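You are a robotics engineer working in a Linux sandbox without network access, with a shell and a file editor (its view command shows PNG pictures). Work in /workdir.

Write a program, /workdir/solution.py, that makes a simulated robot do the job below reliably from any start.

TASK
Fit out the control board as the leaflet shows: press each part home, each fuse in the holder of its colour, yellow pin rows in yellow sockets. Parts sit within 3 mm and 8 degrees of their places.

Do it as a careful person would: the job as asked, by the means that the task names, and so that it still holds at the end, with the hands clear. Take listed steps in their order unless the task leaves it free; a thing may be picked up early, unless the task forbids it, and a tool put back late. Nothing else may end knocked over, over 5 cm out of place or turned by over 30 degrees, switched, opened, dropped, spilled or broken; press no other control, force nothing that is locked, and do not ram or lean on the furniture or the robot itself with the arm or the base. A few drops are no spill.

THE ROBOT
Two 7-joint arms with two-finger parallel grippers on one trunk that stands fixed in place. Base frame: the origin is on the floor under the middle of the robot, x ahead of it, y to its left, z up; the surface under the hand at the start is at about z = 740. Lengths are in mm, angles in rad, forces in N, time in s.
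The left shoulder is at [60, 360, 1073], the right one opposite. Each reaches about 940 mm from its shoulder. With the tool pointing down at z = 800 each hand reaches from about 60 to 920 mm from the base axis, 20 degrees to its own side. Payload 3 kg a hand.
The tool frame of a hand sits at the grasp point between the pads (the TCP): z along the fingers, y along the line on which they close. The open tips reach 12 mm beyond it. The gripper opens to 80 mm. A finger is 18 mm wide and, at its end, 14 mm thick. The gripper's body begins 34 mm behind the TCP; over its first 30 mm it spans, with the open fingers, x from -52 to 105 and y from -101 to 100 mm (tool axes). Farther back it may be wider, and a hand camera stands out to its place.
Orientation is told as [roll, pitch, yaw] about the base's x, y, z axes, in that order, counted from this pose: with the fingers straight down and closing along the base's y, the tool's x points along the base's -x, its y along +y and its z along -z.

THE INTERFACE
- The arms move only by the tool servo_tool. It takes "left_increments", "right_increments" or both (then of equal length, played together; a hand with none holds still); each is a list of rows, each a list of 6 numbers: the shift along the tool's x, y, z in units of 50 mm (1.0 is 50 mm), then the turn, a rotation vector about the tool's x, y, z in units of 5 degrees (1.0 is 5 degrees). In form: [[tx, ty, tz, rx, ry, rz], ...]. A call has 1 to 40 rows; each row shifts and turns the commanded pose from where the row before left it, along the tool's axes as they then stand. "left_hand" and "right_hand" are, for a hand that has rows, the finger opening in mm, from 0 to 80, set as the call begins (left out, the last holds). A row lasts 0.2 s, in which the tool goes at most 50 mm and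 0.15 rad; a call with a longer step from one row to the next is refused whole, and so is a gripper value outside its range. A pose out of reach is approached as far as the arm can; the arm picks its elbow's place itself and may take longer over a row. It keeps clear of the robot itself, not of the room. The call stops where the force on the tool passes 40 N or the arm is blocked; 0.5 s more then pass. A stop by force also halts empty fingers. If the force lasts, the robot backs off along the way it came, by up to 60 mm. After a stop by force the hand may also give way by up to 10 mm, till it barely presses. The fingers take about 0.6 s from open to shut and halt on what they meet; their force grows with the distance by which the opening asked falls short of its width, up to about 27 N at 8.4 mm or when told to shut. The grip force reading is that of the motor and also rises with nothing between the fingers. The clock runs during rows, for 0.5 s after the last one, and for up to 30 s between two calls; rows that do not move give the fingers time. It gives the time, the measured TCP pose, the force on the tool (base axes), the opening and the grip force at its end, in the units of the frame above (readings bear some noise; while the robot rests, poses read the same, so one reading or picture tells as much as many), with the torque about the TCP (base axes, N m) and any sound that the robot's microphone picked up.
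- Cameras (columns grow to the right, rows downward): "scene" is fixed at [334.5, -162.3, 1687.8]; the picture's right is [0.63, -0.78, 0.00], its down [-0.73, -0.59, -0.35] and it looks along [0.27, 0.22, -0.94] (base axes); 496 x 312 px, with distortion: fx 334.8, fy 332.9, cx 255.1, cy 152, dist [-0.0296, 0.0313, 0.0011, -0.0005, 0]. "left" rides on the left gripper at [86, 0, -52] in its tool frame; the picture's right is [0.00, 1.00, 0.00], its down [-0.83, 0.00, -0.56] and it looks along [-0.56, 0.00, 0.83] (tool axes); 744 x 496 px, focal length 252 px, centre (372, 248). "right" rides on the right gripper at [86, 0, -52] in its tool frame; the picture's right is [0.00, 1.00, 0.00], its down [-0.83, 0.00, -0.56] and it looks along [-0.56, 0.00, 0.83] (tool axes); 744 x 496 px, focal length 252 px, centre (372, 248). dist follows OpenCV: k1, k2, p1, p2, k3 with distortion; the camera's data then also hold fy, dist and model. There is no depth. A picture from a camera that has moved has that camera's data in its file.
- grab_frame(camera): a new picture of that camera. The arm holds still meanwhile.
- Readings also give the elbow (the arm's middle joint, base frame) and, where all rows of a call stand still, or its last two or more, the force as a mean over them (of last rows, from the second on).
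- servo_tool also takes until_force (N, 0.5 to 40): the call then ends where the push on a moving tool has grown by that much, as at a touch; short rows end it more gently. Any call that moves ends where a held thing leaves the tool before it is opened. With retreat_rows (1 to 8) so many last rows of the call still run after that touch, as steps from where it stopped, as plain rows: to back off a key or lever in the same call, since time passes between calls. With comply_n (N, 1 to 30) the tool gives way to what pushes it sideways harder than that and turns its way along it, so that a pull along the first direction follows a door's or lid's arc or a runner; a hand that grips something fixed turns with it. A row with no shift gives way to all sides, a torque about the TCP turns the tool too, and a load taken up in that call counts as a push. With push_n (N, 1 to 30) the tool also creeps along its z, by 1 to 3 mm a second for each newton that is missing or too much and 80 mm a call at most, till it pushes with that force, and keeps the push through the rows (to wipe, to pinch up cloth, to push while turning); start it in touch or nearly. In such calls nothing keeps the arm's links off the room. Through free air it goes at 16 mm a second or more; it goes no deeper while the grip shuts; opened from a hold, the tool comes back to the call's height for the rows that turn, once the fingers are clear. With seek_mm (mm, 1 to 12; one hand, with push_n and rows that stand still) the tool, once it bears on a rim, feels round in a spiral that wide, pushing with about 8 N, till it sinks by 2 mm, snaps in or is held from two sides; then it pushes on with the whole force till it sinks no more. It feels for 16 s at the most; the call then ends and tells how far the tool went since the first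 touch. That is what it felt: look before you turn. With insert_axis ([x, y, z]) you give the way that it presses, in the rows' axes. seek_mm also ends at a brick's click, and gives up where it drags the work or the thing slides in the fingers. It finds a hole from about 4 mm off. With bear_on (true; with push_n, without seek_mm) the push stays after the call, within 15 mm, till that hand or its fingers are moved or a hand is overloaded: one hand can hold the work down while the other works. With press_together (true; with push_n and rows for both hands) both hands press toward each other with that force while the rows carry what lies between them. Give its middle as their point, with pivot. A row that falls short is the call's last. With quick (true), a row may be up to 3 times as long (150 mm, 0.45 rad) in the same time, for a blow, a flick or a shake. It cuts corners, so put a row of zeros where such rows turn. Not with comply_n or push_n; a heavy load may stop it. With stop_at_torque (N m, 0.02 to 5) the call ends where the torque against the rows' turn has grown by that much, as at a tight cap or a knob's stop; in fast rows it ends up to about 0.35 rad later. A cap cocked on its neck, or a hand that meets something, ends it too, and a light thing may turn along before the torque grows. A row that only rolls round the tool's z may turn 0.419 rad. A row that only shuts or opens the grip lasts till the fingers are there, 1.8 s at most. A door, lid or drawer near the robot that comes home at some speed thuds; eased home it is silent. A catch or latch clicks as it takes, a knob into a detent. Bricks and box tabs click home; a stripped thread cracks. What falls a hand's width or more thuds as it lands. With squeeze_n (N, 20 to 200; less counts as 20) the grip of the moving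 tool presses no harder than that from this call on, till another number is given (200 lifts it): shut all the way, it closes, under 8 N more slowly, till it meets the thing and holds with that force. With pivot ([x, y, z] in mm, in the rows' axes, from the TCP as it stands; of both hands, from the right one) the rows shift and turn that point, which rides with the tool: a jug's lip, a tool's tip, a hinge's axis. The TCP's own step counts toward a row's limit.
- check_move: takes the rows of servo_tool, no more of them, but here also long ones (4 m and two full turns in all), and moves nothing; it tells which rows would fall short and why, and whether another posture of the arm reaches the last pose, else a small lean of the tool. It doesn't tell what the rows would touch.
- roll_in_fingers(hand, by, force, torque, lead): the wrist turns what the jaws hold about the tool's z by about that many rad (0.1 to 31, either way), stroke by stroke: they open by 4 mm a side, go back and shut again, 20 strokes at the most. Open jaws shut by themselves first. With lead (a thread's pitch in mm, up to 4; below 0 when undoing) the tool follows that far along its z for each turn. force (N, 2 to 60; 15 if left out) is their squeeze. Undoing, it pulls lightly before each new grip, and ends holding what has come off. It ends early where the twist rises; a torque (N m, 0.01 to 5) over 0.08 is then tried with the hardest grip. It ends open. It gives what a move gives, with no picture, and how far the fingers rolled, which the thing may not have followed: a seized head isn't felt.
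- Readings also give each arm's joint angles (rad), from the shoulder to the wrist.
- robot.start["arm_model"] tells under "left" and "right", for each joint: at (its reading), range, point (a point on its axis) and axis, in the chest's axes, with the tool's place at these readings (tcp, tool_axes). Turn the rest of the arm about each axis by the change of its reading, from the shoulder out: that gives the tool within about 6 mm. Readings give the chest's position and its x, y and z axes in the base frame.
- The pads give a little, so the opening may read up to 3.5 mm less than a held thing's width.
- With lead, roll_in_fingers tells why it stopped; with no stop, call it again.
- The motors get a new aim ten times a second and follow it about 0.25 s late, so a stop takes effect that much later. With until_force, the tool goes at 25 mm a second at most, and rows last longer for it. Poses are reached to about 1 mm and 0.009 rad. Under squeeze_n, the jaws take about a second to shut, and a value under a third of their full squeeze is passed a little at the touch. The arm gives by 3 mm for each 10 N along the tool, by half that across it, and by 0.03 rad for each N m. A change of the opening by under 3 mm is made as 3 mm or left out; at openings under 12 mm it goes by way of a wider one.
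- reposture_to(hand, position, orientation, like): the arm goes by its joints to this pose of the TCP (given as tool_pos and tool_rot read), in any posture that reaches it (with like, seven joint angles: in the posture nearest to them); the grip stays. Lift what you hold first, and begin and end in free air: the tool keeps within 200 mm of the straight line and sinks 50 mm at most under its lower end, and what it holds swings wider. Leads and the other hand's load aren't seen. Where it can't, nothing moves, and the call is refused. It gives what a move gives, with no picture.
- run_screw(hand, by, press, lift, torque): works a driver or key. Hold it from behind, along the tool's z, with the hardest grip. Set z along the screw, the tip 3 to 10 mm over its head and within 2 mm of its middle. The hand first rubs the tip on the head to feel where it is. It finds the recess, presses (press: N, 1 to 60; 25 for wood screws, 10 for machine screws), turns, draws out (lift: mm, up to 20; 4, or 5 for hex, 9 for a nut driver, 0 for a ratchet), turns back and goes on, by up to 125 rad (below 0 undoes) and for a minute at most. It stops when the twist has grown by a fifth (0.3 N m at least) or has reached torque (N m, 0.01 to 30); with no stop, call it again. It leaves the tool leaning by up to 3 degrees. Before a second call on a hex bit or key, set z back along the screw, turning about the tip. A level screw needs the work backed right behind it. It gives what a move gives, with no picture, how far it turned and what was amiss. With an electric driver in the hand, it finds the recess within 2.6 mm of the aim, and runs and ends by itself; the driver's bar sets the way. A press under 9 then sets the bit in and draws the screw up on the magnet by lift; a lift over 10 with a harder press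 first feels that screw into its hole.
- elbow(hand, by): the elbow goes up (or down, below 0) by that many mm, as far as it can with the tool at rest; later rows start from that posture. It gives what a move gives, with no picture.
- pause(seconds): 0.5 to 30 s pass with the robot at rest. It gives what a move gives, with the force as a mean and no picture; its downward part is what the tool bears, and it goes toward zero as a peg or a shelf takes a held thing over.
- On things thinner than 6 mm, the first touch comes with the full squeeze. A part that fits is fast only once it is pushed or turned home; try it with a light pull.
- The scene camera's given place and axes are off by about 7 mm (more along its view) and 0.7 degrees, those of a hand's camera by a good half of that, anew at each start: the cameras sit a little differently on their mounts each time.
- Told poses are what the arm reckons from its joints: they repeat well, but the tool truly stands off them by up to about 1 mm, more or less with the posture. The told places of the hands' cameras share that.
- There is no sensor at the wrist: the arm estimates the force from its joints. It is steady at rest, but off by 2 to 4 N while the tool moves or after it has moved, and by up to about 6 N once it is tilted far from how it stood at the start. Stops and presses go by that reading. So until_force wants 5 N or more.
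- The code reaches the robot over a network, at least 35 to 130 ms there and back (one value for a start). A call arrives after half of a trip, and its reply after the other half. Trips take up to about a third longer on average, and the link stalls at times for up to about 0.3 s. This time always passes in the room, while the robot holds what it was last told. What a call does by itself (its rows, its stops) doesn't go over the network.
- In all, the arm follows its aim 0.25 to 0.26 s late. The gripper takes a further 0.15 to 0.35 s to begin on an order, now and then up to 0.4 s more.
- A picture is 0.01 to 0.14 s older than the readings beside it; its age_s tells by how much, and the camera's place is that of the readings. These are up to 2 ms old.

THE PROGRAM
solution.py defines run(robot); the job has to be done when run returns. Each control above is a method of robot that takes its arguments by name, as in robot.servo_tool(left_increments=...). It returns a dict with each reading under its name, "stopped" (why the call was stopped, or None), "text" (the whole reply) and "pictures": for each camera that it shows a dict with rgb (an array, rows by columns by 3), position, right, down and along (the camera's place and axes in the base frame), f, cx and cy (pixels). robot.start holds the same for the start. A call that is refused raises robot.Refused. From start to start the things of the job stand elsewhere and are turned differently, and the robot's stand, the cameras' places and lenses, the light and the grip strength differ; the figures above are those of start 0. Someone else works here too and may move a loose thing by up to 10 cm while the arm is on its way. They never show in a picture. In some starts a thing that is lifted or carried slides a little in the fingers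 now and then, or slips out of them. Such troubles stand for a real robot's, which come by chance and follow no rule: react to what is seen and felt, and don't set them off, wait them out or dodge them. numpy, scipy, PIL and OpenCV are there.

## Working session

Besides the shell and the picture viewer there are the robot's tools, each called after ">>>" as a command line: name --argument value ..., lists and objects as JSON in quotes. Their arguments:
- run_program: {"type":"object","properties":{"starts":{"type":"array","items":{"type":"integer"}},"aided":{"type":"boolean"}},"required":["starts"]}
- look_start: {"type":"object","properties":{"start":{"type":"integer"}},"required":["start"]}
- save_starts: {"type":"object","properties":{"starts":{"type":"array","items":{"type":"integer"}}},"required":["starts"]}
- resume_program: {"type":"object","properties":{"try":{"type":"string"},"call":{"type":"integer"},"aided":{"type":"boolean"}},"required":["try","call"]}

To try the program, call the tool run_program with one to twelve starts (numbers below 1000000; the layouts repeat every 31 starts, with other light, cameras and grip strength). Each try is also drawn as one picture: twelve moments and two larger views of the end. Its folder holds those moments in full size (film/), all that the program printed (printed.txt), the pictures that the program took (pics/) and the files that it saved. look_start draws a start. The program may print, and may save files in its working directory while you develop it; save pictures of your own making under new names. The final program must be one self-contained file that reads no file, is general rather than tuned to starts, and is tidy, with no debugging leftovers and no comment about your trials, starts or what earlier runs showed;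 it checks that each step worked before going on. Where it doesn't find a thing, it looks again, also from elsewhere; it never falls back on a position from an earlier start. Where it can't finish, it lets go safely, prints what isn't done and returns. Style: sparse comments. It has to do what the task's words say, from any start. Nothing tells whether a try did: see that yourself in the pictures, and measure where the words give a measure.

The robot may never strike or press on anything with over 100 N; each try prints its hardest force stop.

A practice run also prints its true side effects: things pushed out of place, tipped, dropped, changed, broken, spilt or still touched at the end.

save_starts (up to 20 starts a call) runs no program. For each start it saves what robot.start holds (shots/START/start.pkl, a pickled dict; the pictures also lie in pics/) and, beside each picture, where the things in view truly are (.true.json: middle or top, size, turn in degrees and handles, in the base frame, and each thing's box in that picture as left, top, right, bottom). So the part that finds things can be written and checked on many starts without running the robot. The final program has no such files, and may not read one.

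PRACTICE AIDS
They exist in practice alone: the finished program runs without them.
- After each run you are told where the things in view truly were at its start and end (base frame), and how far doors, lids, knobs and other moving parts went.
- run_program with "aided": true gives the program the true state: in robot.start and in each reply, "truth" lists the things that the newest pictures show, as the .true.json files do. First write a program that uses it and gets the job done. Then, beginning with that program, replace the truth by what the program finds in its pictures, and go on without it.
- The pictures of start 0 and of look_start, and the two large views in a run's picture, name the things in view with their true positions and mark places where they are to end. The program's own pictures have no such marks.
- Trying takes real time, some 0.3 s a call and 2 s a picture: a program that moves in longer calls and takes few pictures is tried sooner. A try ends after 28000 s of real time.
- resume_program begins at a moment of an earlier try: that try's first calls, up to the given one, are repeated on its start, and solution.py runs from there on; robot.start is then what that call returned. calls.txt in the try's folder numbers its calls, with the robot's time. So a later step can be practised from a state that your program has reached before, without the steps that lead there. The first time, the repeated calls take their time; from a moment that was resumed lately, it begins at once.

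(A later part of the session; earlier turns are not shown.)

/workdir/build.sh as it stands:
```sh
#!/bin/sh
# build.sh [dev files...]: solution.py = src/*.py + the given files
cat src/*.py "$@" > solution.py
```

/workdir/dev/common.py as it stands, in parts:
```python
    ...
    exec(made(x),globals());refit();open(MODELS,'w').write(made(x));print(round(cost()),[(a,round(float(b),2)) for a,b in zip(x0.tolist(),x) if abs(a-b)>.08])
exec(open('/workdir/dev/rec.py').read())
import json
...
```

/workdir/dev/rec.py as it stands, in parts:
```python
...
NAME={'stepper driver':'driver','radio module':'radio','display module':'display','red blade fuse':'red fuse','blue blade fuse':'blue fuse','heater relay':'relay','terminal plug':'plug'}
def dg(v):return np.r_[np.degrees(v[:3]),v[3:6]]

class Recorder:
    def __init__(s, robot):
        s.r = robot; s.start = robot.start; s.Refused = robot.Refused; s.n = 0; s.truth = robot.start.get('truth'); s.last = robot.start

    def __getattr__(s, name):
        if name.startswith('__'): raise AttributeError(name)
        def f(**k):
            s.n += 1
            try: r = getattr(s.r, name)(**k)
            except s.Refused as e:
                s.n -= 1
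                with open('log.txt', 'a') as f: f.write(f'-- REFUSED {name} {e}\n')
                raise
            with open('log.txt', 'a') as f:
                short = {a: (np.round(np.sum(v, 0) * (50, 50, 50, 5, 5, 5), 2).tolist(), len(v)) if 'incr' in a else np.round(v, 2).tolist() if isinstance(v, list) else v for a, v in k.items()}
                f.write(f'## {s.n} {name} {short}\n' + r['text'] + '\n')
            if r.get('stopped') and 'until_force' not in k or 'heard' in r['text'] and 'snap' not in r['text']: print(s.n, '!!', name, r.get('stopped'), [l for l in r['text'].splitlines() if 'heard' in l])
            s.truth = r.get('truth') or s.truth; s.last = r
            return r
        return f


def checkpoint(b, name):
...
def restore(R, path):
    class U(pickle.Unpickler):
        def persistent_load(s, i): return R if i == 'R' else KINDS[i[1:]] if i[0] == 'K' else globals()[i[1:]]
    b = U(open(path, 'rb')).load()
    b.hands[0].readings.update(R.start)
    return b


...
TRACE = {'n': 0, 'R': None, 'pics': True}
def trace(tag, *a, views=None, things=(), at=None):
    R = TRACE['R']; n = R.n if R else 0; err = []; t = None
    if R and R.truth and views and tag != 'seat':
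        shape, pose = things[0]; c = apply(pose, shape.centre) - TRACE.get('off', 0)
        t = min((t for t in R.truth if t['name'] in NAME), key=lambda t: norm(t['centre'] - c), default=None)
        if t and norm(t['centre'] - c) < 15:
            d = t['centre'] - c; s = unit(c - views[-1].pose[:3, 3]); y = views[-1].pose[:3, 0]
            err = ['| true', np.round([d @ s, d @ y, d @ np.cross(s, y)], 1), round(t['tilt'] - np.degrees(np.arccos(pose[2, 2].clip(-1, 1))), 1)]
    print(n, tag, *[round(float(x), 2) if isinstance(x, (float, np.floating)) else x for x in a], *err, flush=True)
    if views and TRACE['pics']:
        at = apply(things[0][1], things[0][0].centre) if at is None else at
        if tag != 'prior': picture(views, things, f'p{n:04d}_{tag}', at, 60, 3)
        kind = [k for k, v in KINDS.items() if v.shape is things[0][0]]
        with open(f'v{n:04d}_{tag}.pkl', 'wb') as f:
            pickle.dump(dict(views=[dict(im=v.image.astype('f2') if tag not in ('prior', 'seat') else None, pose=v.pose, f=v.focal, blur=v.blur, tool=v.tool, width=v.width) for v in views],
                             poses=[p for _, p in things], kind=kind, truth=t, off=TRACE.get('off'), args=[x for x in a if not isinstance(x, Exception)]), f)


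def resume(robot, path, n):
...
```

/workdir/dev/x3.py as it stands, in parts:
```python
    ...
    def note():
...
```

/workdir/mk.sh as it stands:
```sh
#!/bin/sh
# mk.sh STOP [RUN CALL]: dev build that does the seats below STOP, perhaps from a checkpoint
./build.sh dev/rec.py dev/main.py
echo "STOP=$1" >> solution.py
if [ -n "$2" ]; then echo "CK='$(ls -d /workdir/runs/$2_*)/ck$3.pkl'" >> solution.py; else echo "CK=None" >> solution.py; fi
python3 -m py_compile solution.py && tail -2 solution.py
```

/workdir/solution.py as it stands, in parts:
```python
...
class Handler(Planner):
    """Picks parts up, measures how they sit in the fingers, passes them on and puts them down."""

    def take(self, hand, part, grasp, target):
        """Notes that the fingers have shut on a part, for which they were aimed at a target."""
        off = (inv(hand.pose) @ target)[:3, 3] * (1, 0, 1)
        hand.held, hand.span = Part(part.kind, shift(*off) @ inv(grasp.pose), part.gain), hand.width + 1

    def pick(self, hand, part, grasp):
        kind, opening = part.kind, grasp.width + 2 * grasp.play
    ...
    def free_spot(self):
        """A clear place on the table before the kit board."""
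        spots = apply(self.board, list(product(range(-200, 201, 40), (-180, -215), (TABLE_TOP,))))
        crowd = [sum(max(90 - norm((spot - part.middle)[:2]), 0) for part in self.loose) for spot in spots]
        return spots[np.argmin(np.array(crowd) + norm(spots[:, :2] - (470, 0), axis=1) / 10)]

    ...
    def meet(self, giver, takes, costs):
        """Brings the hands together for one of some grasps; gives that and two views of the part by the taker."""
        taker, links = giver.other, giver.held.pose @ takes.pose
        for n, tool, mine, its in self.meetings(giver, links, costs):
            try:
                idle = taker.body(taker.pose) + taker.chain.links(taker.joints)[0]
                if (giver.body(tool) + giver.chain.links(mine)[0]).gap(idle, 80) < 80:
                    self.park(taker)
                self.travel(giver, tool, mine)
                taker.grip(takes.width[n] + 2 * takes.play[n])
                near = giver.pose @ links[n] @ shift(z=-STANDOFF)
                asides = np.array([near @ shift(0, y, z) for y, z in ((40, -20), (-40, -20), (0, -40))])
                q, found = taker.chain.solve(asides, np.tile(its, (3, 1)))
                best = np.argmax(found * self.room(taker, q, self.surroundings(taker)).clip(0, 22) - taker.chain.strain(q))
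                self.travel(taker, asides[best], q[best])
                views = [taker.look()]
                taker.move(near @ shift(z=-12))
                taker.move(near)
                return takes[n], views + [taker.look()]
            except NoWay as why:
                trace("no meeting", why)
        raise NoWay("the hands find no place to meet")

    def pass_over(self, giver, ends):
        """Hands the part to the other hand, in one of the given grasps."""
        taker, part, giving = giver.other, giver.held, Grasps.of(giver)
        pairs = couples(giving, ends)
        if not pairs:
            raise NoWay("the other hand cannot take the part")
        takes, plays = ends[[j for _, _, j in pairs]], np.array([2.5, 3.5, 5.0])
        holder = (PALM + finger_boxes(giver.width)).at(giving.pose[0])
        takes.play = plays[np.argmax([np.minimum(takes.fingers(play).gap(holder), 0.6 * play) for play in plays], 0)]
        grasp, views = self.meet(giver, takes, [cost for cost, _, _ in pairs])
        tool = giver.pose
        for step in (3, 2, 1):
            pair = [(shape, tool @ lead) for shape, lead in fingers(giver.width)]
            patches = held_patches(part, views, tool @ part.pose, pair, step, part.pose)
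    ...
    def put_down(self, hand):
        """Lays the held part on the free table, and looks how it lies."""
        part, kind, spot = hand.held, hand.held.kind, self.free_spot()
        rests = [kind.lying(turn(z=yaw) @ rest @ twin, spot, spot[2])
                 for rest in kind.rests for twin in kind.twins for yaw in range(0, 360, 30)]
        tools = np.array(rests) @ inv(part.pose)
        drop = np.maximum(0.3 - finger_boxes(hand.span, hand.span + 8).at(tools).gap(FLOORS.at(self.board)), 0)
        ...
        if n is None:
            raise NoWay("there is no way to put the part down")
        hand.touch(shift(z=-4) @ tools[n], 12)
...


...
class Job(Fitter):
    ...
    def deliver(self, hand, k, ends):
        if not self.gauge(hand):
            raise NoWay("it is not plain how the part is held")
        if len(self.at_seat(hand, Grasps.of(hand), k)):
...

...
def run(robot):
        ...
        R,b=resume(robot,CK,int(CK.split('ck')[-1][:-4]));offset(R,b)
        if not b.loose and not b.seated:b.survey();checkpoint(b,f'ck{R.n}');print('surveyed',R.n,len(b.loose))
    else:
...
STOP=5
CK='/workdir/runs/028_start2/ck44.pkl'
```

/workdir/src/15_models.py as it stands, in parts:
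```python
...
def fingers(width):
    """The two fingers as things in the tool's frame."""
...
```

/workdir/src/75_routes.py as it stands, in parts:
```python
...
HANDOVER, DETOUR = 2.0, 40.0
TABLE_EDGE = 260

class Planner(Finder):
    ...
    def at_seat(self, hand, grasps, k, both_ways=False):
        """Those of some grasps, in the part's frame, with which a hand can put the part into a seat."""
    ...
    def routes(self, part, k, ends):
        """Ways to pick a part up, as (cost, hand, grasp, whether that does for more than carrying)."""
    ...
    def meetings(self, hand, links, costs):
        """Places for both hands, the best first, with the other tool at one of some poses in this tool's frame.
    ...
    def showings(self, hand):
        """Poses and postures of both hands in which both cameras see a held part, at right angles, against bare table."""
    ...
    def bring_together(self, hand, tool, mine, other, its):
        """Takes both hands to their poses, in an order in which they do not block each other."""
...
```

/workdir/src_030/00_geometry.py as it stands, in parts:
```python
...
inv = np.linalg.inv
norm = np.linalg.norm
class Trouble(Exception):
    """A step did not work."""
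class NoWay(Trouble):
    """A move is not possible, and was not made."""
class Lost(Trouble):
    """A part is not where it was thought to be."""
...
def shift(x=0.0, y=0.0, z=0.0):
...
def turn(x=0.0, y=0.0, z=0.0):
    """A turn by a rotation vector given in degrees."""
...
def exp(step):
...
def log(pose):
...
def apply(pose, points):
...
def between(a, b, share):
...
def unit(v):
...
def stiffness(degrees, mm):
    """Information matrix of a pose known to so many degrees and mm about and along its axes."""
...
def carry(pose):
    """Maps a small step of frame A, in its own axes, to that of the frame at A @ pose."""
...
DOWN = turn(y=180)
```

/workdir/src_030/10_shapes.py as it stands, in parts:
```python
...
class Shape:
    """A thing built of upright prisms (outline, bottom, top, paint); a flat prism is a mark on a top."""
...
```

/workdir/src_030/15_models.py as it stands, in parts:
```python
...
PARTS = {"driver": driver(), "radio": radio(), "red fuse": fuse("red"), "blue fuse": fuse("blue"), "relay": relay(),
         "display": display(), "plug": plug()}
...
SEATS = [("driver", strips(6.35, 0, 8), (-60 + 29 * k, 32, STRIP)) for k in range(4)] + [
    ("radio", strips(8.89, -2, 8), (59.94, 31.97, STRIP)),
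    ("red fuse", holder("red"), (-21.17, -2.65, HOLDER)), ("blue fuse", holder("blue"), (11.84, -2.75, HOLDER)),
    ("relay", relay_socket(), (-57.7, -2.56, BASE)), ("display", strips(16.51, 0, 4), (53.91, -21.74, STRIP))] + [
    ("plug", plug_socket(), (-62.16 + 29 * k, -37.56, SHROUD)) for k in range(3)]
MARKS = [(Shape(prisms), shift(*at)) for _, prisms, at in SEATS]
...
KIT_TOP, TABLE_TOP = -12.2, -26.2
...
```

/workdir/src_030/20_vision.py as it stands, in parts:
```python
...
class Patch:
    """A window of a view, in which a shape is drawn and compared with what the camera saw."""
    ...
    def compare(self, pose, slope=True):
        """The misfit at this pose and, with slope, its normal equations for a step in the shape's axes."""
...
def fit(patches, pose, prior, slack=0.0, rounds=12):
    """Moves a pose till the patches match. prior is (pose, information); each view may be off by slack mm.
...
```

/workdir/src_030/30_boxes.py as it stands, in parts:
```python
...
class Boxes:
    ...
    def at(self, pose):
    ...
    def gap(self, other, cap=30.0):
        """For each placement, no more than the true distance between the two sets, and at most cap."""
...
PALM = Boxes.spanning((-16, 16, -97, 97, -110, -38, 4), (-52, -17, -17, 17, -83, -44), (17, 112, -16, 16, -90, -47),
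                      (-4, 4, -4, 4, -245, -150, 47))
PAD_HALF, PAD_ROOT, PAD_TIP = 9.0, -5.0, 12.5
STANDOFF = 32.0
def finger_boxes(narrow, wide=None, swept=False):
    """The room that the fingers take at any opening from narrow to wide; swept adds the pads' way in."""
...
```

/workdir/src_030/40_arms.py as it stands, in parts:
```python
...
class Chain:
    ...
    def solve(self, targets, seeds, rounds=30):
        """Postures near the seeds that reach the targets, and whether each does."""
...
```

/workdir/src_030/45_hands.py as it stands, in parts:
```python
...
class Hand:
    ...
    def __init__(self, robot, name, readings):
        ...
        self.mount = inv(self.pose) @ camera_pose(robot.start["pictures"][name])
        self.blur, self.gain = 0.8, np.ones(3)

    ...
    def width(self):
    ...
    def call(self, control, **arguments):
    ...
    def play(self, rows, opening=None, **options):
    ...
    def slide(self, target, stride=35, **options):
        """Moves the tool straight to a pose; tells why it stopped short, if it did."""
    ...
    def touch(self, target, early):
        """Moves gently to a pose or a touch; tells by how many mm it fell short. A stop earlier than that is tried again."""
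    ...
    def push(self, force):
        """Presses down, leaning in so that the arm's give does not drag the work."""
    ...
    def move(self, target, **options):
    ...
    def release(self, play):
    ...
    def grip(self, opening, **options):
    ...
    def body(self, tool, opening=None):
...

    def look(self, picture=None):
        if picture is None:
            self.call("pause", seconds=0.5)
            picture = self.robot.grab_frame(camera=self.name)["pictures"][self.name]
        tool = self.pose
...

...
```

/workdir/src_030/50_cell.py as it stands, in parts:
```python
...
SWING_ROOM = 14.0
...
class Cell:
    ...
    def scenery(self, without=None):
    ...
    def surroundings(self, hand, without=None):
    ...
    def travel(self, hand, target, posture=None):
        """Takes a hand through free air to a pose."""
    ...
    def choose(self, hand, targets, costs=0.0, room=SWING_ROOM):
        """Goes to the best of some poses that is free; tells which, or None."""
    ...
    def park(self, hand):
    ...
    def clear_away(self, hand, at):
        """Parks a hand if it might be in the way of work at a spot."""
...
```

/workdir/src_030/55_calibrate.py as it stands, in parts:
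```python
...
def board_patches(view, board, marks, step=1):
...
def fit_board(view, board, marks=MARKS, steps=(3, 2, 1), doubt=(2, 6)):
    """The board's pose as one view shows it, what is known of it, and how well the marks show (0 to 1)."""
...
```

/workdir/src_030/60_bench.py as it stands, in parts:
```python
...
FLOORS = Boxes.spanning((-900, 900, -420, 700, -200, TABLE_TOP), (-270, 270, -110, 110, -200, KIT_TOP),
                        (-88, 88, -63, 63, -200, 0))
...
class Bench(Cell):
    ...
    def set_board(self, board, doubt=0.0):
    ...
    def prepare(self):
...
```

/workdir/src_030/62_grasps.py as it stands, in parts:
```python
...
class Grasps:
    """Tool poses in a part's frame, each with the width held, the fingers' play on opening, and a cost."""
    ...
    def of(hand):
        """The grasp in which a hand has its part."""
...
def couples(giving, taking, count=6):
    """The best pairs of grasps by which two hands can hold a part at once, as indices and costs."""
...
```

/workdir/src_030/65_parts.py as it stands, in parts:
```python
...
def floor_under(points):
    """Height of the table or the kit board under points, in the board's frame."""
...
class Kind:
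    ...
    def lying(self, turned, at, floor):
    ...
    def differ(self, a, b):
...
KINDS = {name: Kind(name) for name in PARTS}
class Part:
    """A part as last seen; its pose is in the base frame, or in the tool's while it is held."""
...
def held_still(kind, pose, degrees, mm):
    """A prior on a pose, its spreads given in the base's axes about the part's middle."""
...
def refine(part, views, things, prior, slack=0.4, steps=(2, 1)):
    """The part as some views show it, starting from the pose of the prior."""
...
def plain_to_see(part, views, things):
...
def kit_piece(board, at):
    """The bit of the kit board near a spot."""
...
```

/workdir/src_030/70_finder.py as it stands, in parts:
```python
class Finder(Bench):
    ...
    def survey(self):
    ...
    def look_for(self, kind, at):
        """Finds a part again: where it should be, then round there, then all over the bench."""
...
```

```bash
cd /workdir && sed -i 's/^TABLE_EDGE = 260/TABLE_EDGE = 280/' src/75_routes.py && cat > src/80_handling.py <<'E'


# ---------------------------------------------------------------- handling a part

def held_patches(kind, views, pose, step, things=()):
    points = apply(pose, kind.shape.verts)
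    patches = [Patch(view, kind.shape, points, 2 + 4 * step, step, 3, [*things, *view.things], strict=0.2) for view in views]
    return [patch for patch in patches if not patch.empty]


def sharpness(patches, pose):
    """By what share the misfit grows, at the least, when the shape is drawn 1.5 mm aside in every view."""
    here = sum(patch.compare(pose, False)[0] for patch in patches)
    aside = [sum(patch.compare(shift(*patch.view.pose[:3, axis] * way) @ pose, False)[0] for patch in patches)
             for axis in (0, 1) for way in (1.5, -1.5)]
    return min(aside) / max(here, 1) - 1


def refit_held(part, views, start, degrees, mm, steps=(2, 1)):
    """A held part as some views show it, the holder's first; it may be so far off about and along the tool's axes."""
    tool, spring = views[0].tool, stiffness(degrees, mm)
    if len(views) == 1:
        sight = unit(part.middle - apply(inv(tool), views[0].pose[:3, 3]))
        spring[3:, 3:] += np.outer(sight, sight) / 0.2 ** 2
    link, pose = carry(inv(part.pose) @ shift(*part.middle)), tool @ start
    for step in steps:
        patches = held_patches(part.kind, views, pose, step)
        pose = fit(patches, pose, (tool @ part.pose, link.T @ spring @ link), 0.15 * (len(views) - 1))[0]
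    return Part(part.kind, inv(tool) @ pose, sharpness(patches, pose))


def measure_held(part, views):
    """The same, with a wider search where the part is not quite as it was thought to be."""
    seen = refit_held(part, views, part.pose, (1, 3, 1), (2, 0.4, 2))
    if seen.gain < 0.15 or max(np.divide(part.kind.differ(seen.pose, part.pose), (2, 5))) > 1:
        middle, loose = shift(*part.middle), ((8, 20, 8), (5, 1, 5))
        starts = [middle @ shift(x, 0, z) @ turn(y=tilt) @ inv(middle) @ part.pose
                  for x, z in ((0, 0), (0, 4), (4, 0), (-4, 0), (0, -4)) for tilt in (0, -20, 20)]
        best = max((refit_held(part, views, start, *loose, (3, 2)) for start in starts), key=lambda guess: guess.gain)
        best = refit_held(part, views, best.pose, *loose, (1,))
        trace("loose", best.gain, seen.gain)
        seen = best if best.gain > 1.2 * seen.gain + 0.02 else seen
    return seen


def both_views(hand):
    """What the holder's camera and the other hand's see of a held part."""
    own, other = hand.look(), hand.other.look(settled=True)
    other.things += own.things
    return [own, other]


class Handler(Planner):
    """Picks parts up, measures how they sit in the fingers, passes them on and puts them down."""

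    def take(self, hand, part, grasp, target):
        """Notes that the fingers have shut on a part, for which they were aimed at a target."""
        off = (inv(hand.pose) @ target)[:3, 3] * (1, 0, 1)
        hand.held, hand.span = Part(part.kind, shift(*off) @ inv(grasp.pose), part.gain), hand.width + 1

    def pick(self, hand, part, grasp):
        kind, opening = part.kind, grasp.width + 2 * grasp.play
        self.clear_away(hand.other, part.middle)
        hand.grip(opening)
        self.travel(hand, part.pose @ grasp.pose @ shift(z=-STANDOFF))
        view, things = hand.look(), self.things(part) + kit_piece(self.board, part.middle)
        seen = refine(part, [view], things, held_still(kind, part.pose, (1, 1, 4), (2.5, 2.5, 0.3)), 0)
        trace("hover", seen.middle - part.middle, part.gain, seen.gain, views=[view], things=[(kind.shape, seen.pose)])
        self.loose.remove(part)
        if not plain_to_see(seen, [view], things) or kind.differ(seen.pose, part.pose)[0] > 4:
            raise Lost(kind, part.middle)
        target = seen.pose @ grasp.pose
        deeper = 2.5 * (finger_boxes(grasp.width).at(target).gap(FLOORS.at(self.board)) < 2)
        hand.move(target @ shift(z=6 - STANDOFF))
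        there = hand.touch(target @ shift(z=deeper), 2.5 + deeper) < 2.5 + deeper
        trace("down", dg(log(inv(target) @ hand.pose)), deeper, hand.force)
        if there:
            hand.grip(0)
        trace("grip", hand.width, grasp.width)
        if not there or hand.width < min(grasp.width / 2, 7):
            self.tried.append(target)
            hand.grip(opening)
            hand.move(target @ shift(z=-STANDOFF))
            raise Lost(kind, part.middle)
        self.take(hand, part, grasp, target)
        hand.move(shift(z=45) @ hand.pose)

    def show(self, hand):
        """Holds a part where both cameras see it."""
        for places in (lambda: hand.showings, lambda: self.showings(hand)):
            hand.showings = places()
            for place in hand.showings:
                try:
                    return self.bring_together(hand, *place)
                except NoWay as why:
                    trace("no showing", why)
        raise NoWay("the hands find no place to look at the part")

    def gauge(self, hand):
        """Measures how a part sits in the fingers, and which way round."""
        self.show(hand)
        part, views = hand.held, both_views(hand)
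        seen = measure_held(part, views)
        if len(part.kind.twins) == 1:
            poses = views[0].tool @ seen.pose, views[0].tool @ seen.pose @ turn(z=180)
            patches = held_patches(part.kind, views, poses[0], 1)
            kept, turned = (fit(patches, pose, held_still(part.kind, pose, 1, 0.4), 0.15, 5)[1] for pose in poses)
            trace("way round", turned / kept)
            if turned < 0.95 * kept:
                seen = measure_held(Part(part.kind, seen.pose @ turn(z=180)), views)
        trace("gauge", hand.name, seen.middle - part.middle, dg(log(seen.pose @ inv(part.pose)))[:3], seen.gain,
              views=views, things=[(part.kind.shape, views[0].tool @ seen.pose)])
        hand.held = seen
        if seen.gain < 0.03:
            raise NoWay("it is not plain how the part is held")

    def meet(self, giver, takes, costs):
        """Brings the hands together for one of some grasps; gives that grasp."""
        taker, links = giver.other, giver.held.pose @ takes.pose
        for n, tool, mine, its in self.meetings(giver, links, costs):
            try:
                near = tool @ links[n] @ shift(z=-STANDOFF - 10)
                self.bring_together(giver, tool, mine, near, taker.chain.solve(near[None], its[None])[0][0])
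                taker.grip(takes.width[n] + 2 * takes.play[n])
                return takes[n]
            except NoWay as why:
                trace("no meeting", why)
        raise NoWay("the hands find no place to meet")

    def pass_over(self, giver, ends):
        """Hands the part to the other hand, in one of the given grasps; gives the hand that has it then."""
        taker, part, giving = giver.other, giver.held, Grasps.of(giver)
        pairs = couples(giving, ends)
        if not pairs:
            raise NoWay("the other hand cannot take the part")
        takes, plays = ends[[j for _, _, j in pairs]], np.array([2.5, 3.5, 5.0])
        holder = (PALM + finger_boxes(giver.width)).at(giving.pose[0])
        takes.play = plays[np.argmax([np.minimum(takes.fingers(play).gap(holder), 0.6 * play) for play in plays], 0)]
        grasp = self.meet(giver, takes, [cost for cost, _, _ in pairs])
        views = both_views(giver)
        seen = refit_held(part, views, part.pose, 0.7, (1.5, 0.3, 1.5))
        trace("spot", seen.middle - part.middle, seen.gain, "grasp", grasp.pose[:3, 3], grasp.pose[:3, 2], grasp.width, grasp.play,
              pairs[0][0], views=views, things=[(part.kind.shape, views[0].tool @ seen.pose)])
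        if norm(seen.middle - part.middle) > 1.5:
            return giver
        target = giver.pose @ between(part.pose, seen.pose, 0.5) @ grasp.pose
        taker.move(target @ shift(z=6 - STANDOFF))
        there = taker.touch(target, 2) < 2
        if there:
            taker.grip(0)
        trace("taken", dg(log(inv(target) @ taker.pose)), taker.width, taker.force, giver.force)
        if not there or not -3.5 < taker.width - grasp.width < 1.5:
            taker.grip(grasp.width + 2 * grasp.play)
            taker.move(target @ shift(z=-STANDOFF - 10))
            return giver
        self.take(taker, part, grasp, target)
        giver.release(2.5)
        giver.move(giver.pose @ shift(z=-STANDOFF - 15))
        return taker

    def free_spot(self):
        """A clear place on the table before the kit board."""
        spots = apply(self.board, list(product(range(-200, 201, 40), (-165, -200), (TABLE_TOP,))))
        crowd = [sum(max(90 - norm((spot - part.middle)[:2]), 0) for part in self.loose) for spot in spots]
        return spots[np.argmin(np.array(crowd) + norm(spots[:, :2] - (470, 0), axis=1) / 10)]

    def put_down(self, hand):
        """Lays the held part on the free table, and looks how it lies."""
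        part, kind, spot = hand.held, hand.held.kind, self.free_spot()
        rests = [kind.lying(turn(z=yaw) @ rest @ twin, spot, spot[2])
                 for rest in kind.rests for twin in kind.twins for yaw in range(0, 360, 30)]
        tools = np.array(rests) @ inv(part.pose)
        drop = np.maximum(0.3 - finger_boxes(hand.span, hand.span + 8).at(tools).gap(FLOORS.at(self.board)), 0)
        tools[:, 2, 3] += drop
        costs = drop + 5 * (1 + tools[:, 2, 2]) + 0.4 * np.array([apply(rest, kind.weight)[2] - spot[2] for rest in rests])
        costs[(PALM.at(tools).gap(self.scenery()) < 6) | (tools[:, 2, 2] > -0.6)] = np.inf
        self.clear_away(hand.other, spot)
        n = self.choose(hand, shift(z=35) @ tools, costs)
        if n is None:
            raise NoWay("there is no way to put the part down")
        hand.touch(shift(z=-4) @ tools[n], 12)
        trace("laid", (hand.pose - tools[n])[:3, 3], drop[n])
        hand.release(4)
        hand.move(hand.pose @ shift(z=-STANDOFF - 10))
        self.look_for(kind, spot)
E
cat > src/85_seating.py <<'E'


# ---------------------------------------------------------------- seating a part

FILLED = [Shape(prisms + PARTS[name]) for name, prisms, _ in SEATS]
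PUSH = 30.0
AIMS = (0, 0), (0.7, 0.5), (-0.7, -0.5), (-0.5, 0.7), (0.5, -0.7)


class Fitter(Handler):
    """Presses parts home and checks them."""

    def marks(self):
        return [(FILLED[k] if k in self.seated else shape, lead) for k, (shape, lead) in enumerate(MARKS)]

    def sight_board(self, view):
        """The board as this view has it; if it has been pushed, the parts that lie on the kit have gone along."""
        board, _, gain = fit_board(view, self.board, self.marks(), doubt=((0.1, 0.1, 1), (3, 3, 0.5)))
        trace("board", dg(log(inv(self.board) @ board)), round(gain, 2), sharpness(board_patches(view, board, self.marks()), board))
        step = log(inv(self.board) @ board) * (0, 0, 1, 1, 1, 0)
        moved = self.board @ exp(step * (0.7 if norm(step[3:]) > 1 else 0.3))
        for part in self.loose:
            if floor_under(apply(inv(self.board), part.middle)) == KIT_TOP:
                part.pose = moved @ inv(self.board) @ part.pose
        self.set_board(moved)
        return board

    def hover(self, hand, k):
        """Holds the part over its seat; gives the seat's pose, or None if the part has slid on the way."""
        part, twins = hand.held, hand.held.kind.twins
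        self.park(hand.other)
        tools = np.array([self.seat(k) @ twin @ inv(part.pose) for twin in twins])
        n = self.choose(hand, shift(z=35) @ tools, np.where(PALM.at(tools).gap(self.scenery()) > 4, 0, np.inf))
        if n is None:
            raise NoWay("the part cannot be brought to its seat")
        view = hand.look()
        seen = refit_held(part, [view], part.pose, 0.7, (2, 0.3, 2))
        trace("check", seen.middle - part.middle, dg(log(seen.pose @ inv(part.pose)))[:3], seen.gain,
              views=[view], things=[(part.kind.shape, view.tool @ seen.pose)])
        view.things.append((part.kind.shape, view.tool @ seen.pose))
        seat = self.sight_board(view) @ MARKS[k][1]
        trace("seat", views=[view], things=[(MARKS[k][0], seat)], at=seat[:3, 3])
        if norm(seen.middle - part.middle) < 1:
            return seat @ twins[n]

    @staticmethod
    def feel_in(hand, seat):
        """Presses the part into its socket; while it only bears on the rim, other aims are tried."""
        part, rim, hand.snapped = hand.held, hand.held.kind.pins, False

        def where():
            return (inv(seat) @ hand.pose @ part.pose)[:3, 3]

        for aim in AIMS:
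            for height in (7, 3, 5, 3, 5, 3):
                hand.move(seat @ shift(*aim, rim + height) @ inv(part.pose))
                if height == 3 and norm(where()[:2] - aim) < 0.35:
                    break
            above = where()
            hand.touch(seat @ shift(*aim, -1) @ inv(part.pose), rim + 3.5)
            touched = where()
            for _ in range(3):
                height = where()[2]
                hand.push(PUSH)
                if hand.snapped or where()[2] > height - 0.6:
                    break
            trace("push", aim, above, touched, where(), hand.force, hand.snapped, hand.width)
            if hand.snapped:
                return
            hand.push(1)
            trace("eased", where(), hand.force)
            if where()[2] < rim - 2:
                return
            hand.move(seat @ shift(*where()[:2], rim + 6) @ inv(part.pose))

    def comes_free(self, hand, k):
        """Lifts the part off, unless the board comes along: then it is in its socket, and is set back."""
        low = hand.pose
        hand.move(shift(z=4) @ low)
        view = hand.look()
        view.things.append((hand.held.kind.shape, view.tool @ hand.held.pose))
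        board = fit_board(view, self.board @ shift(z=2), self.marks(), doubt=((2, 2, 1), (1, 1, 5)))[0]
        risen = (inv(self.seat(k)) @ board @ MARKS[k][1])[2, 3]
        trace("risen", risen, dg(log(inv(self.board) @ board)), views=[view], things=[(MARKS[k][0], board @ MARKS[k][1])])
        hand.move(low if risen > 1.8 else shift(z=35) @ low)
        return risen <= 1.8

    def let_go(self, hand):
        grasp, plays = Grasps.of(hand).moved(hand.pose @ hand.held.pose), np.array([2, 3, 4])
        hand.release(plays[np.argmax([min(grasp.fingers(play).gap(self.scenery())[0] + 1, play) for play in plays])])
        hand.move(hand.pose @ shift(z=-STANDOFF))

    def press(self, hand, k):
        """Presses on a part in its socket with the shut fingers."""
        part = self.seated.pop(k)
        self.set_board(self.board)
        top = self.seat(k) @ shift(z=part.kind.top + PAD_TIP)
        tools = np.array([top @ turn(z=yaw) @ DOWN @ shift(x, y) for yaw in range(0, 360, 45) for x in (0, -3, 3) for y in (0, -4, 4)])
        room = hand.body(tools, 0).gap(self.scenery(), 4)
        self.seated[k] = part
        self.set_board(self.board)
        hand.grip(0)
        costs = np.where(room > 0.5, 4 - room + norm(tools[:, :3, 3] - top[:3, 3], axis=1) / 2, np.inf)
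        n = self.choose(hand, shift(z=35) @ tools, costs)
        if n is not None:
            hand.touch(shift(z=-2) @ tools[n], part.kind.pins + 4)
            for force in (PUSH, PUSH, 1):
                hand.push(force)
                trace("pressed", (hand.pose - tools[n])[:3, 3], hand.force, hand.snapped)
            hand.move(shift(z=35) @ tools[n])

    def insert(self, hand, k):
        """Tells whether the part has gone into its seat; if not, it is still held."""
        part, seat = hand.held, self.hover(hand, k)
        if seat is None:
            return False
        self.feel_in(hand, seat)
        if not hand.snapped and self.comes_free(hand, k):
            return False
        self.let_go(hand)
        self.seated[k] = part
        self.set_board(self.board)
        if not hand.snapped:
            self.press(hand, k)
        return True
E
cat > src/90_job.py <<'E'


# ---------------------------------------------------------------- the job

ATTEMPTS = 6


class Job(Fitter):
    def fetch(self, k, ends):
        """Picks up the easiest of the parts for a seat; gives the hand and whether the grasp does for more than carrying."""
        kind = KINDS[SEATS[k][0]]
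        if not any(part.kind is kind for part in self.loose):
            self.survey()
        ways = [(part, *way) for part in self.loose if part.kind is kind for way in self.routes(part, k, ends)[:1]]
        if not ways:
            raise NoWay(f"there is no {kind.name} to be had")
        part, cost, hand, grasp, sound = min(ways, key=lambda way: way[1])
        trace("route", k, kind.name, cost, hand.name, part.middle.round(), np.degrees(np.arccos(part.pose[2, 2].clip(-1, 1))), sound)
        self.pick(hand, part, grasp)
        return hand, sound

    def deliver(self, hand, k, ends):
        for _ in range(6):
            self.gauge(hand)
            if not len(self.at_seat(hand, Grasps.of(hand), k)):
                hand = self.pass_over(hand, ends[hand.other])
            elif self.insert(hand, k):
                return
        raise Trouble("the part does not go in")

    def back_off(self):
        for hand in self.hands:
            if hand.body(hand.pose).gap(self.surroundings(hand)) < SWING_ROOM:
                hand.slide(shift(z=15) @ hand.pose @ shift(z=-25))

    def fit_out(self, k):
        kind, lost = KINDS[SEATS[k][0]], None
        for _ in range(ATTEMPTS):
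            try:
                self.back_off()
                for hand in self.hands:
                    if hand.held:
                        self.put_down(hand)
                if lost:
                    self.look_for(lost.kind, lost.at)
                lost, ends = None, {hand: self.at_seat(hand, kind.grasps, k, True) for hand in self.hands}
                hand, sound = self.fetch(k, ends)
                if sound:
                    return self.deliver(hand, k, ends)
            except Trouble as why:
                trace("TROUBLE", why)
                lost = why if isinstance(why, Lost) else None
E
python3 - <<'E'
p='/workdir/src/45_hands.py';t=open(p).read()
t=t.replace('''    def look(self, picture=None):
        if picture is None:
            self.call("pause", seconds=0.5)
''','''    def look(self, picture=None, settled=False):
        if picture is None:
            if not settled:
                self.call("pause", seconds=0.5)
''').replace("self.blur, self.gain = 0.8, np.ones(3)","self.blur, self.gain, self.showings = 0.8, np.ones(3), []")
open(p,'w').write(t)
p='/workdir/dev/rec.py';t=open(p).read()
t=t.replace("    b.hands[0].readings.update(R.start)\n","    b.hands[0].readings.update(R.start)\n    for h in b.hands: h.__dict__.setdefault('showings', [])\n")
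t=t.replace("d = t['centre'] - c; s = unit(c - views[-1].pose[:3, 3]); y = views[-1].pose[:3, 0]","d = t['centre'] - c; s = unit(c - views[0].pose[:3, 3]); y = views[0].pose[:3, 0]")
t=t.replace("if R and R.truth and views and tag != 'seat':","if R and R.truth and views and tag not in ('seat', 'risen'):")
open(p,'w').write(t)
E
cat > dev/main.py <<'E'
def report(R,b,k):
    c=apply(b.seat(k),KINDS[SEATS[k][0]].shape.centre)
    print('==',k,SEATS[k][0],k in b.seated,[(np.round(t['centre']-c,1).tolist(),t['yaw'],t['tilt']) for t in R.truth or [] if t['name'] in NAME and norm(t['centre']-c)<12],'ck',R.n,flush=True)
def go(R,b,stop=12):
    for k in range(stop):
        if k in b.seated:continue
        t0=time.time();b.fit_out(k);report(R,b,k);checkpoint(b,f'ck{R.n}');print('real',round(time.time()-t0))
def run(robot):
    if CK:
        R,b=resume(robot,CK,int(CK.split('ck')[-1][:-4]))
        if not b.loose and not b.seated:b.survey();checkpoint(b,f'ck{R.n}');print('surveyed',R.n,len(b.loose))
    else:
        R=TRACE['R']=Recorder(robot);b=Job(R);b.prepare();checkpoint(b,f'ck{R.n}');b.survey();checkpoint(b,f'ck{R.n}');print('surveyed',R.n,len(b.loose))
    go(R,b,STOP)
E
./mk.sh 2 030 215; wc -l runs/030_start2/calls.txt
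```

```text
STOP=2
CK='/workdir/runs/030_start2/ck215.pkl'
435 runs/030_start2/calls.txt
```

>>> resume_program --try "030_start2" --call 215 --aided true

```text
start 2: the program ran to its end; ended at 542 s after 104 calls; force stops 0; side effects: none; picture: runs/031_start2/film.png
truly, at the start (base frame, mm): stepper driver middle [744.0, 181.0, 761.0], turned -77.0 degrees; stepper driver middle [760.0, 137.0, 761.0], turned 153.0 degrees; stepper driver middle [648.0, 220.0, 761.0], turned 157.0 degrees; stepper driver middle [678.0, 329.0, 747.0], turned -97.0 degrees; radio module middle [754.0, 43.0, 761.0], turned 103.0 degrees; display module middle [763.0, 251.0, 754.0], turned 8.0 degrees; red blade fuse middle [791.0, 89.0, 742.0], turned 74.0 degrees; blue blade fuse middle [653.0, -194.0, 756.0], turned 152.0 degrees; heater relay middle [725.0, -274.0, 748.0], turned -66.0 degrees; terminal plug middle [694.0, -269.0, 752.0], turned -17.0 degrees; terminal plug middle [673.0, -305.0, 746.0], turned -37.0 degrees; terminal plug middle [748.0, -231.0, 760.0], turned 66.0 degrees; teal t-shirt middle [642.0, -483.0, 784.0], its own corners (two of the hem, then the upper outer ends) [[650.0, -577.0, 743.0], [623.0, -473.0, 742.0], [771.0, -564.0, 752.0], [583.0, -552.0, 741.0]], the middle of its top edge [675.0, -373.0, 745.0], 12% lying open; control board middle [655.0, 10.0, 765.0], turned -90.0 degrees; control kit board middle [655.0, 10.0, 753.0], turned -90.0 degrees
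truly, at the end (base frame, mm): stepper driver middle [744.0, 181.0, 761.0], turned -77.0 degrees; stepper driver middle [687.0, 41.0, 779.0], turned -89.0 degrees; stepper driver middle [648.0, 220.0, 761.0], turned 157.0 degrees; stepper driver middle [686.0, 70.0, 779.0], turned -89.0 degrees; radio module middle [754.0, 43.0, 761.0], turned 103.0 degrees; display module middle [763.0, 251.0, 754.0], turned 8.0 degrees; red blade fuse middle [791.0, 89.0, 742.0], turned 74.0 degrees; blue blade fuse middle [653.0, -194.0, 756.0], turned 152.0 degrees; heater relay middle [725.0, -274.0, 748.0], turned -66.0 degrees; terminal plug middle [694.0, -269.0, 752.0], turned -17.0 degrees; terminal plug middle [673.0, -305.0, 746.0], turned -37.0 degrees; terminal plug middle [748.0, -231.0, 760.0], turned 66.0 degrees; control board middle [655.0, 10.0, 765.0], turned -90.0 degrees; control kit board middle [655.0, 10.0, 753.0], turned -90.0 degrees; controller leaflet middle [937.0, 78.0, 873.0], turned -90.0 degrees
215 route 0 driver 13.02 left [677. 329. 748.] 105.15 True
221 hover [ 0.49 -0.38 -0.2 ] 0.68 0.78 | true [ 0.7 -0.1  0.1] -0.1
223 down [-0.   -0.06  0.04 -0.34  0.35  2.06] 2.5 [-0.9  0.2  3.2]
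224 grip 19.9 20.32
231 way round 1.09
231 gauge left [-0.27 -0.13  0.4 ] [-0.24  0.13  0.41] 0.37 | true [-0.3 -0.3  0.3] 0.2
239 spot [ 0.57  0.03 -0.64] 0.19 grasp [ 0.   -0.54 22.58] [ 0.    0.26 -0.97] 9.17 5.0 6.55 | true [ 0.2 -0.1  0.6] -0.4
242 taken [-0.03 -0.07  0.11  0.07 -0.11  0.73] 8.2 [-0.5 -0.1 -1.3] [-5.5 -0.4  0.2]
251 way round 1.07
251 gauge right [ 0.23  0.09 -0.94] [0.4  0.61 0.23] 0.27 | true [ 0.8  0.1 -0.3] -1.4
256 check [0.25 0.   0.32] [ 0.03  0.35 -0.01] 0.51 | true [-0.   0.2 -0.2] 0.6
256 board [-0.02  0.08 -0.33 -0.17 -0.02 -0.47] 0.13 0.52
256 seat
264 push (0, 0) [0.52 0.25 8.8 ] [0.53 1.15 5.7 ] [0.15 0.62 1.1 ] [ 5.2  1.6 26.2] True 8.4
== 0 driver True [([0.7, 0.2, -0.3], -89.0, 0)] ck 266
real 86
267 route 1 driver 13.89 left [760. 137. 762.] 105.15 True
273 hover [ 0.48  0.26 -0.27] 0.5 0.52 | true [0.7 0.3 0.3] -0.5
275 down [-0.08  0.17  0.25 -0.15 -0.46  1.95] 2.5 [-1.9  2.2  4.4]
276 grip 19.9 20.32
283 way round 1.07
283 gauge left [-0.67 -0.07  0.1 ] [ 0.1  -3.    0.71] 0.31 | true [-0.2  0.  -0.2] -0.4
290 spot [ 0.14 -0.09  0.38] 0.69 grasp [ 0.54  0.   22.58] [-0.26  0.   -0.97] 14.13 5.0 6.41 | true [-0.5  0.5  0.8] 0.4
293 taken [ 0.04  0.21 -0.02  0.31 -0.17  0.21] 13.2 [ 1.2  2.3 -1. ] [-1.1  0.4 -0.2]
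301 way round 1.07
301 gauge right [ 0.19  0.06 -1.06] [0.3  0.52 0.02] 0.54 | true [ 0.2 -0.3 -0.9] 0.4
307 check [ 0.02 -0.04  0.44] [0.35 1.25 0.45] 0.25 | true [-0.3  0.3 -0.1] -0.1
307 board [ 0.22 -0.25 -0.12 -0.18  0.23  0.11] -0.1 0.53
307 seat
311 push (0, 0) [-0.14 -0.02  8.61] [-0.05  0.57  5.31] [ 0.34  0.03 -0.38] [ 1.5  1.5 28.2] True 13.2
== 1 driver True [([0.5, 0.2, -0.3], -89.0, 0)] ck 313
real 93
```

```bash
cd /workdir && python3 strip.py 031 0 999 gauge,spot,check
```

```text
(no output)
```

View /workdir/v/a.png

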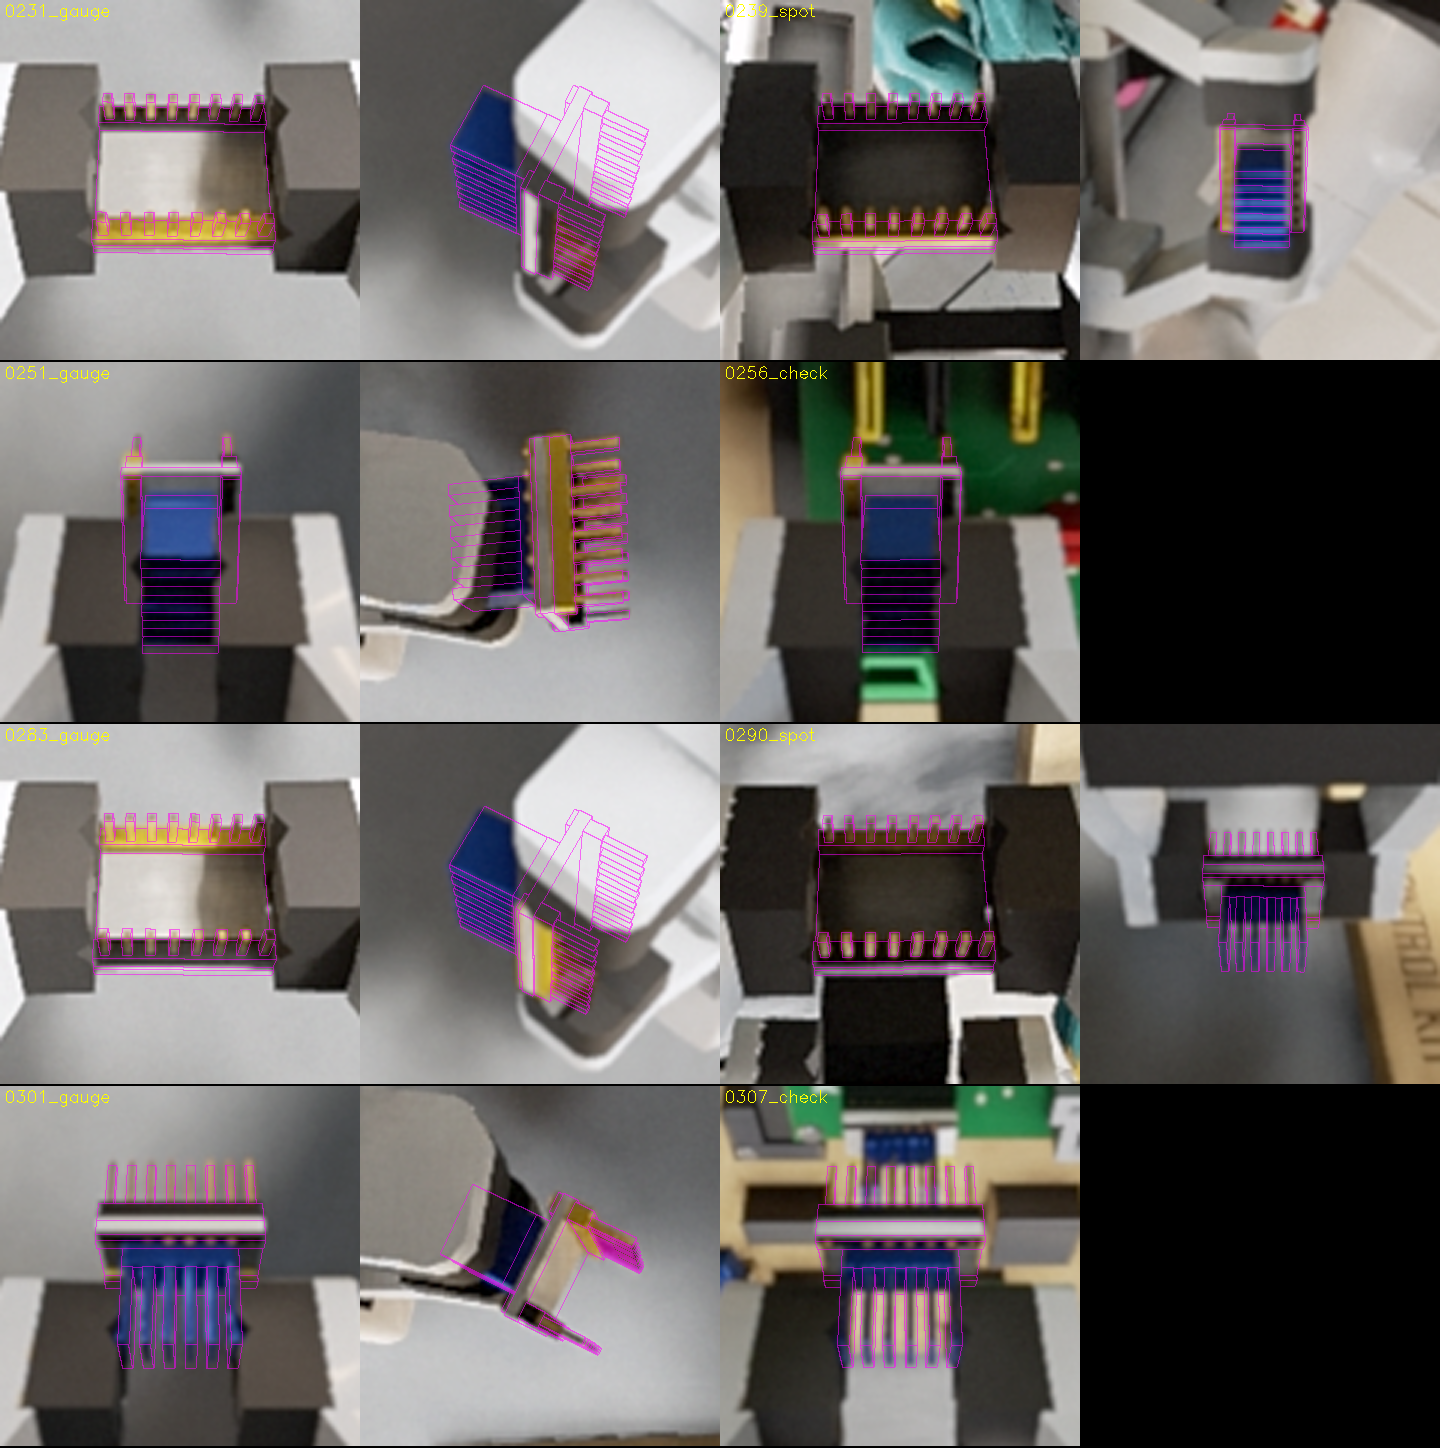

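```bash
cd /workdir && python3 - <<'E'
p='/workdir/dev/rec.py';t=open(p).read()
t=t.replace("class Recorder:","def note(*a):\n    with open('trace.txt', 'a') as f: print(*a, file=f)\n\n\nclass Recorder:")
t=t.replace("print(s.n, '!!'","note(s.n, '!!'").replace("    print(n, tag, *[round(float(x), 2) if isinstance(x, (float, np.floating)) else x for x in a], *err, flush=True)","    note(n, tag, *[round(float(x), 2) if isinstance(x, (float, np.floating)) else x for x in a], *err)")
open(p,'w').write(t)
p='/workdir/dev/main.py';t=open(p).read()
t=t.replace("print(","note(").replace(",flush=True","").replace("    go(R,b,STOP)","    go(R,b,STOP);print('seated',sorted(b.seated))")
open(p,'w').write(t)
E
./mk.sh 12
```

```text
STOP=12
CK=None
```

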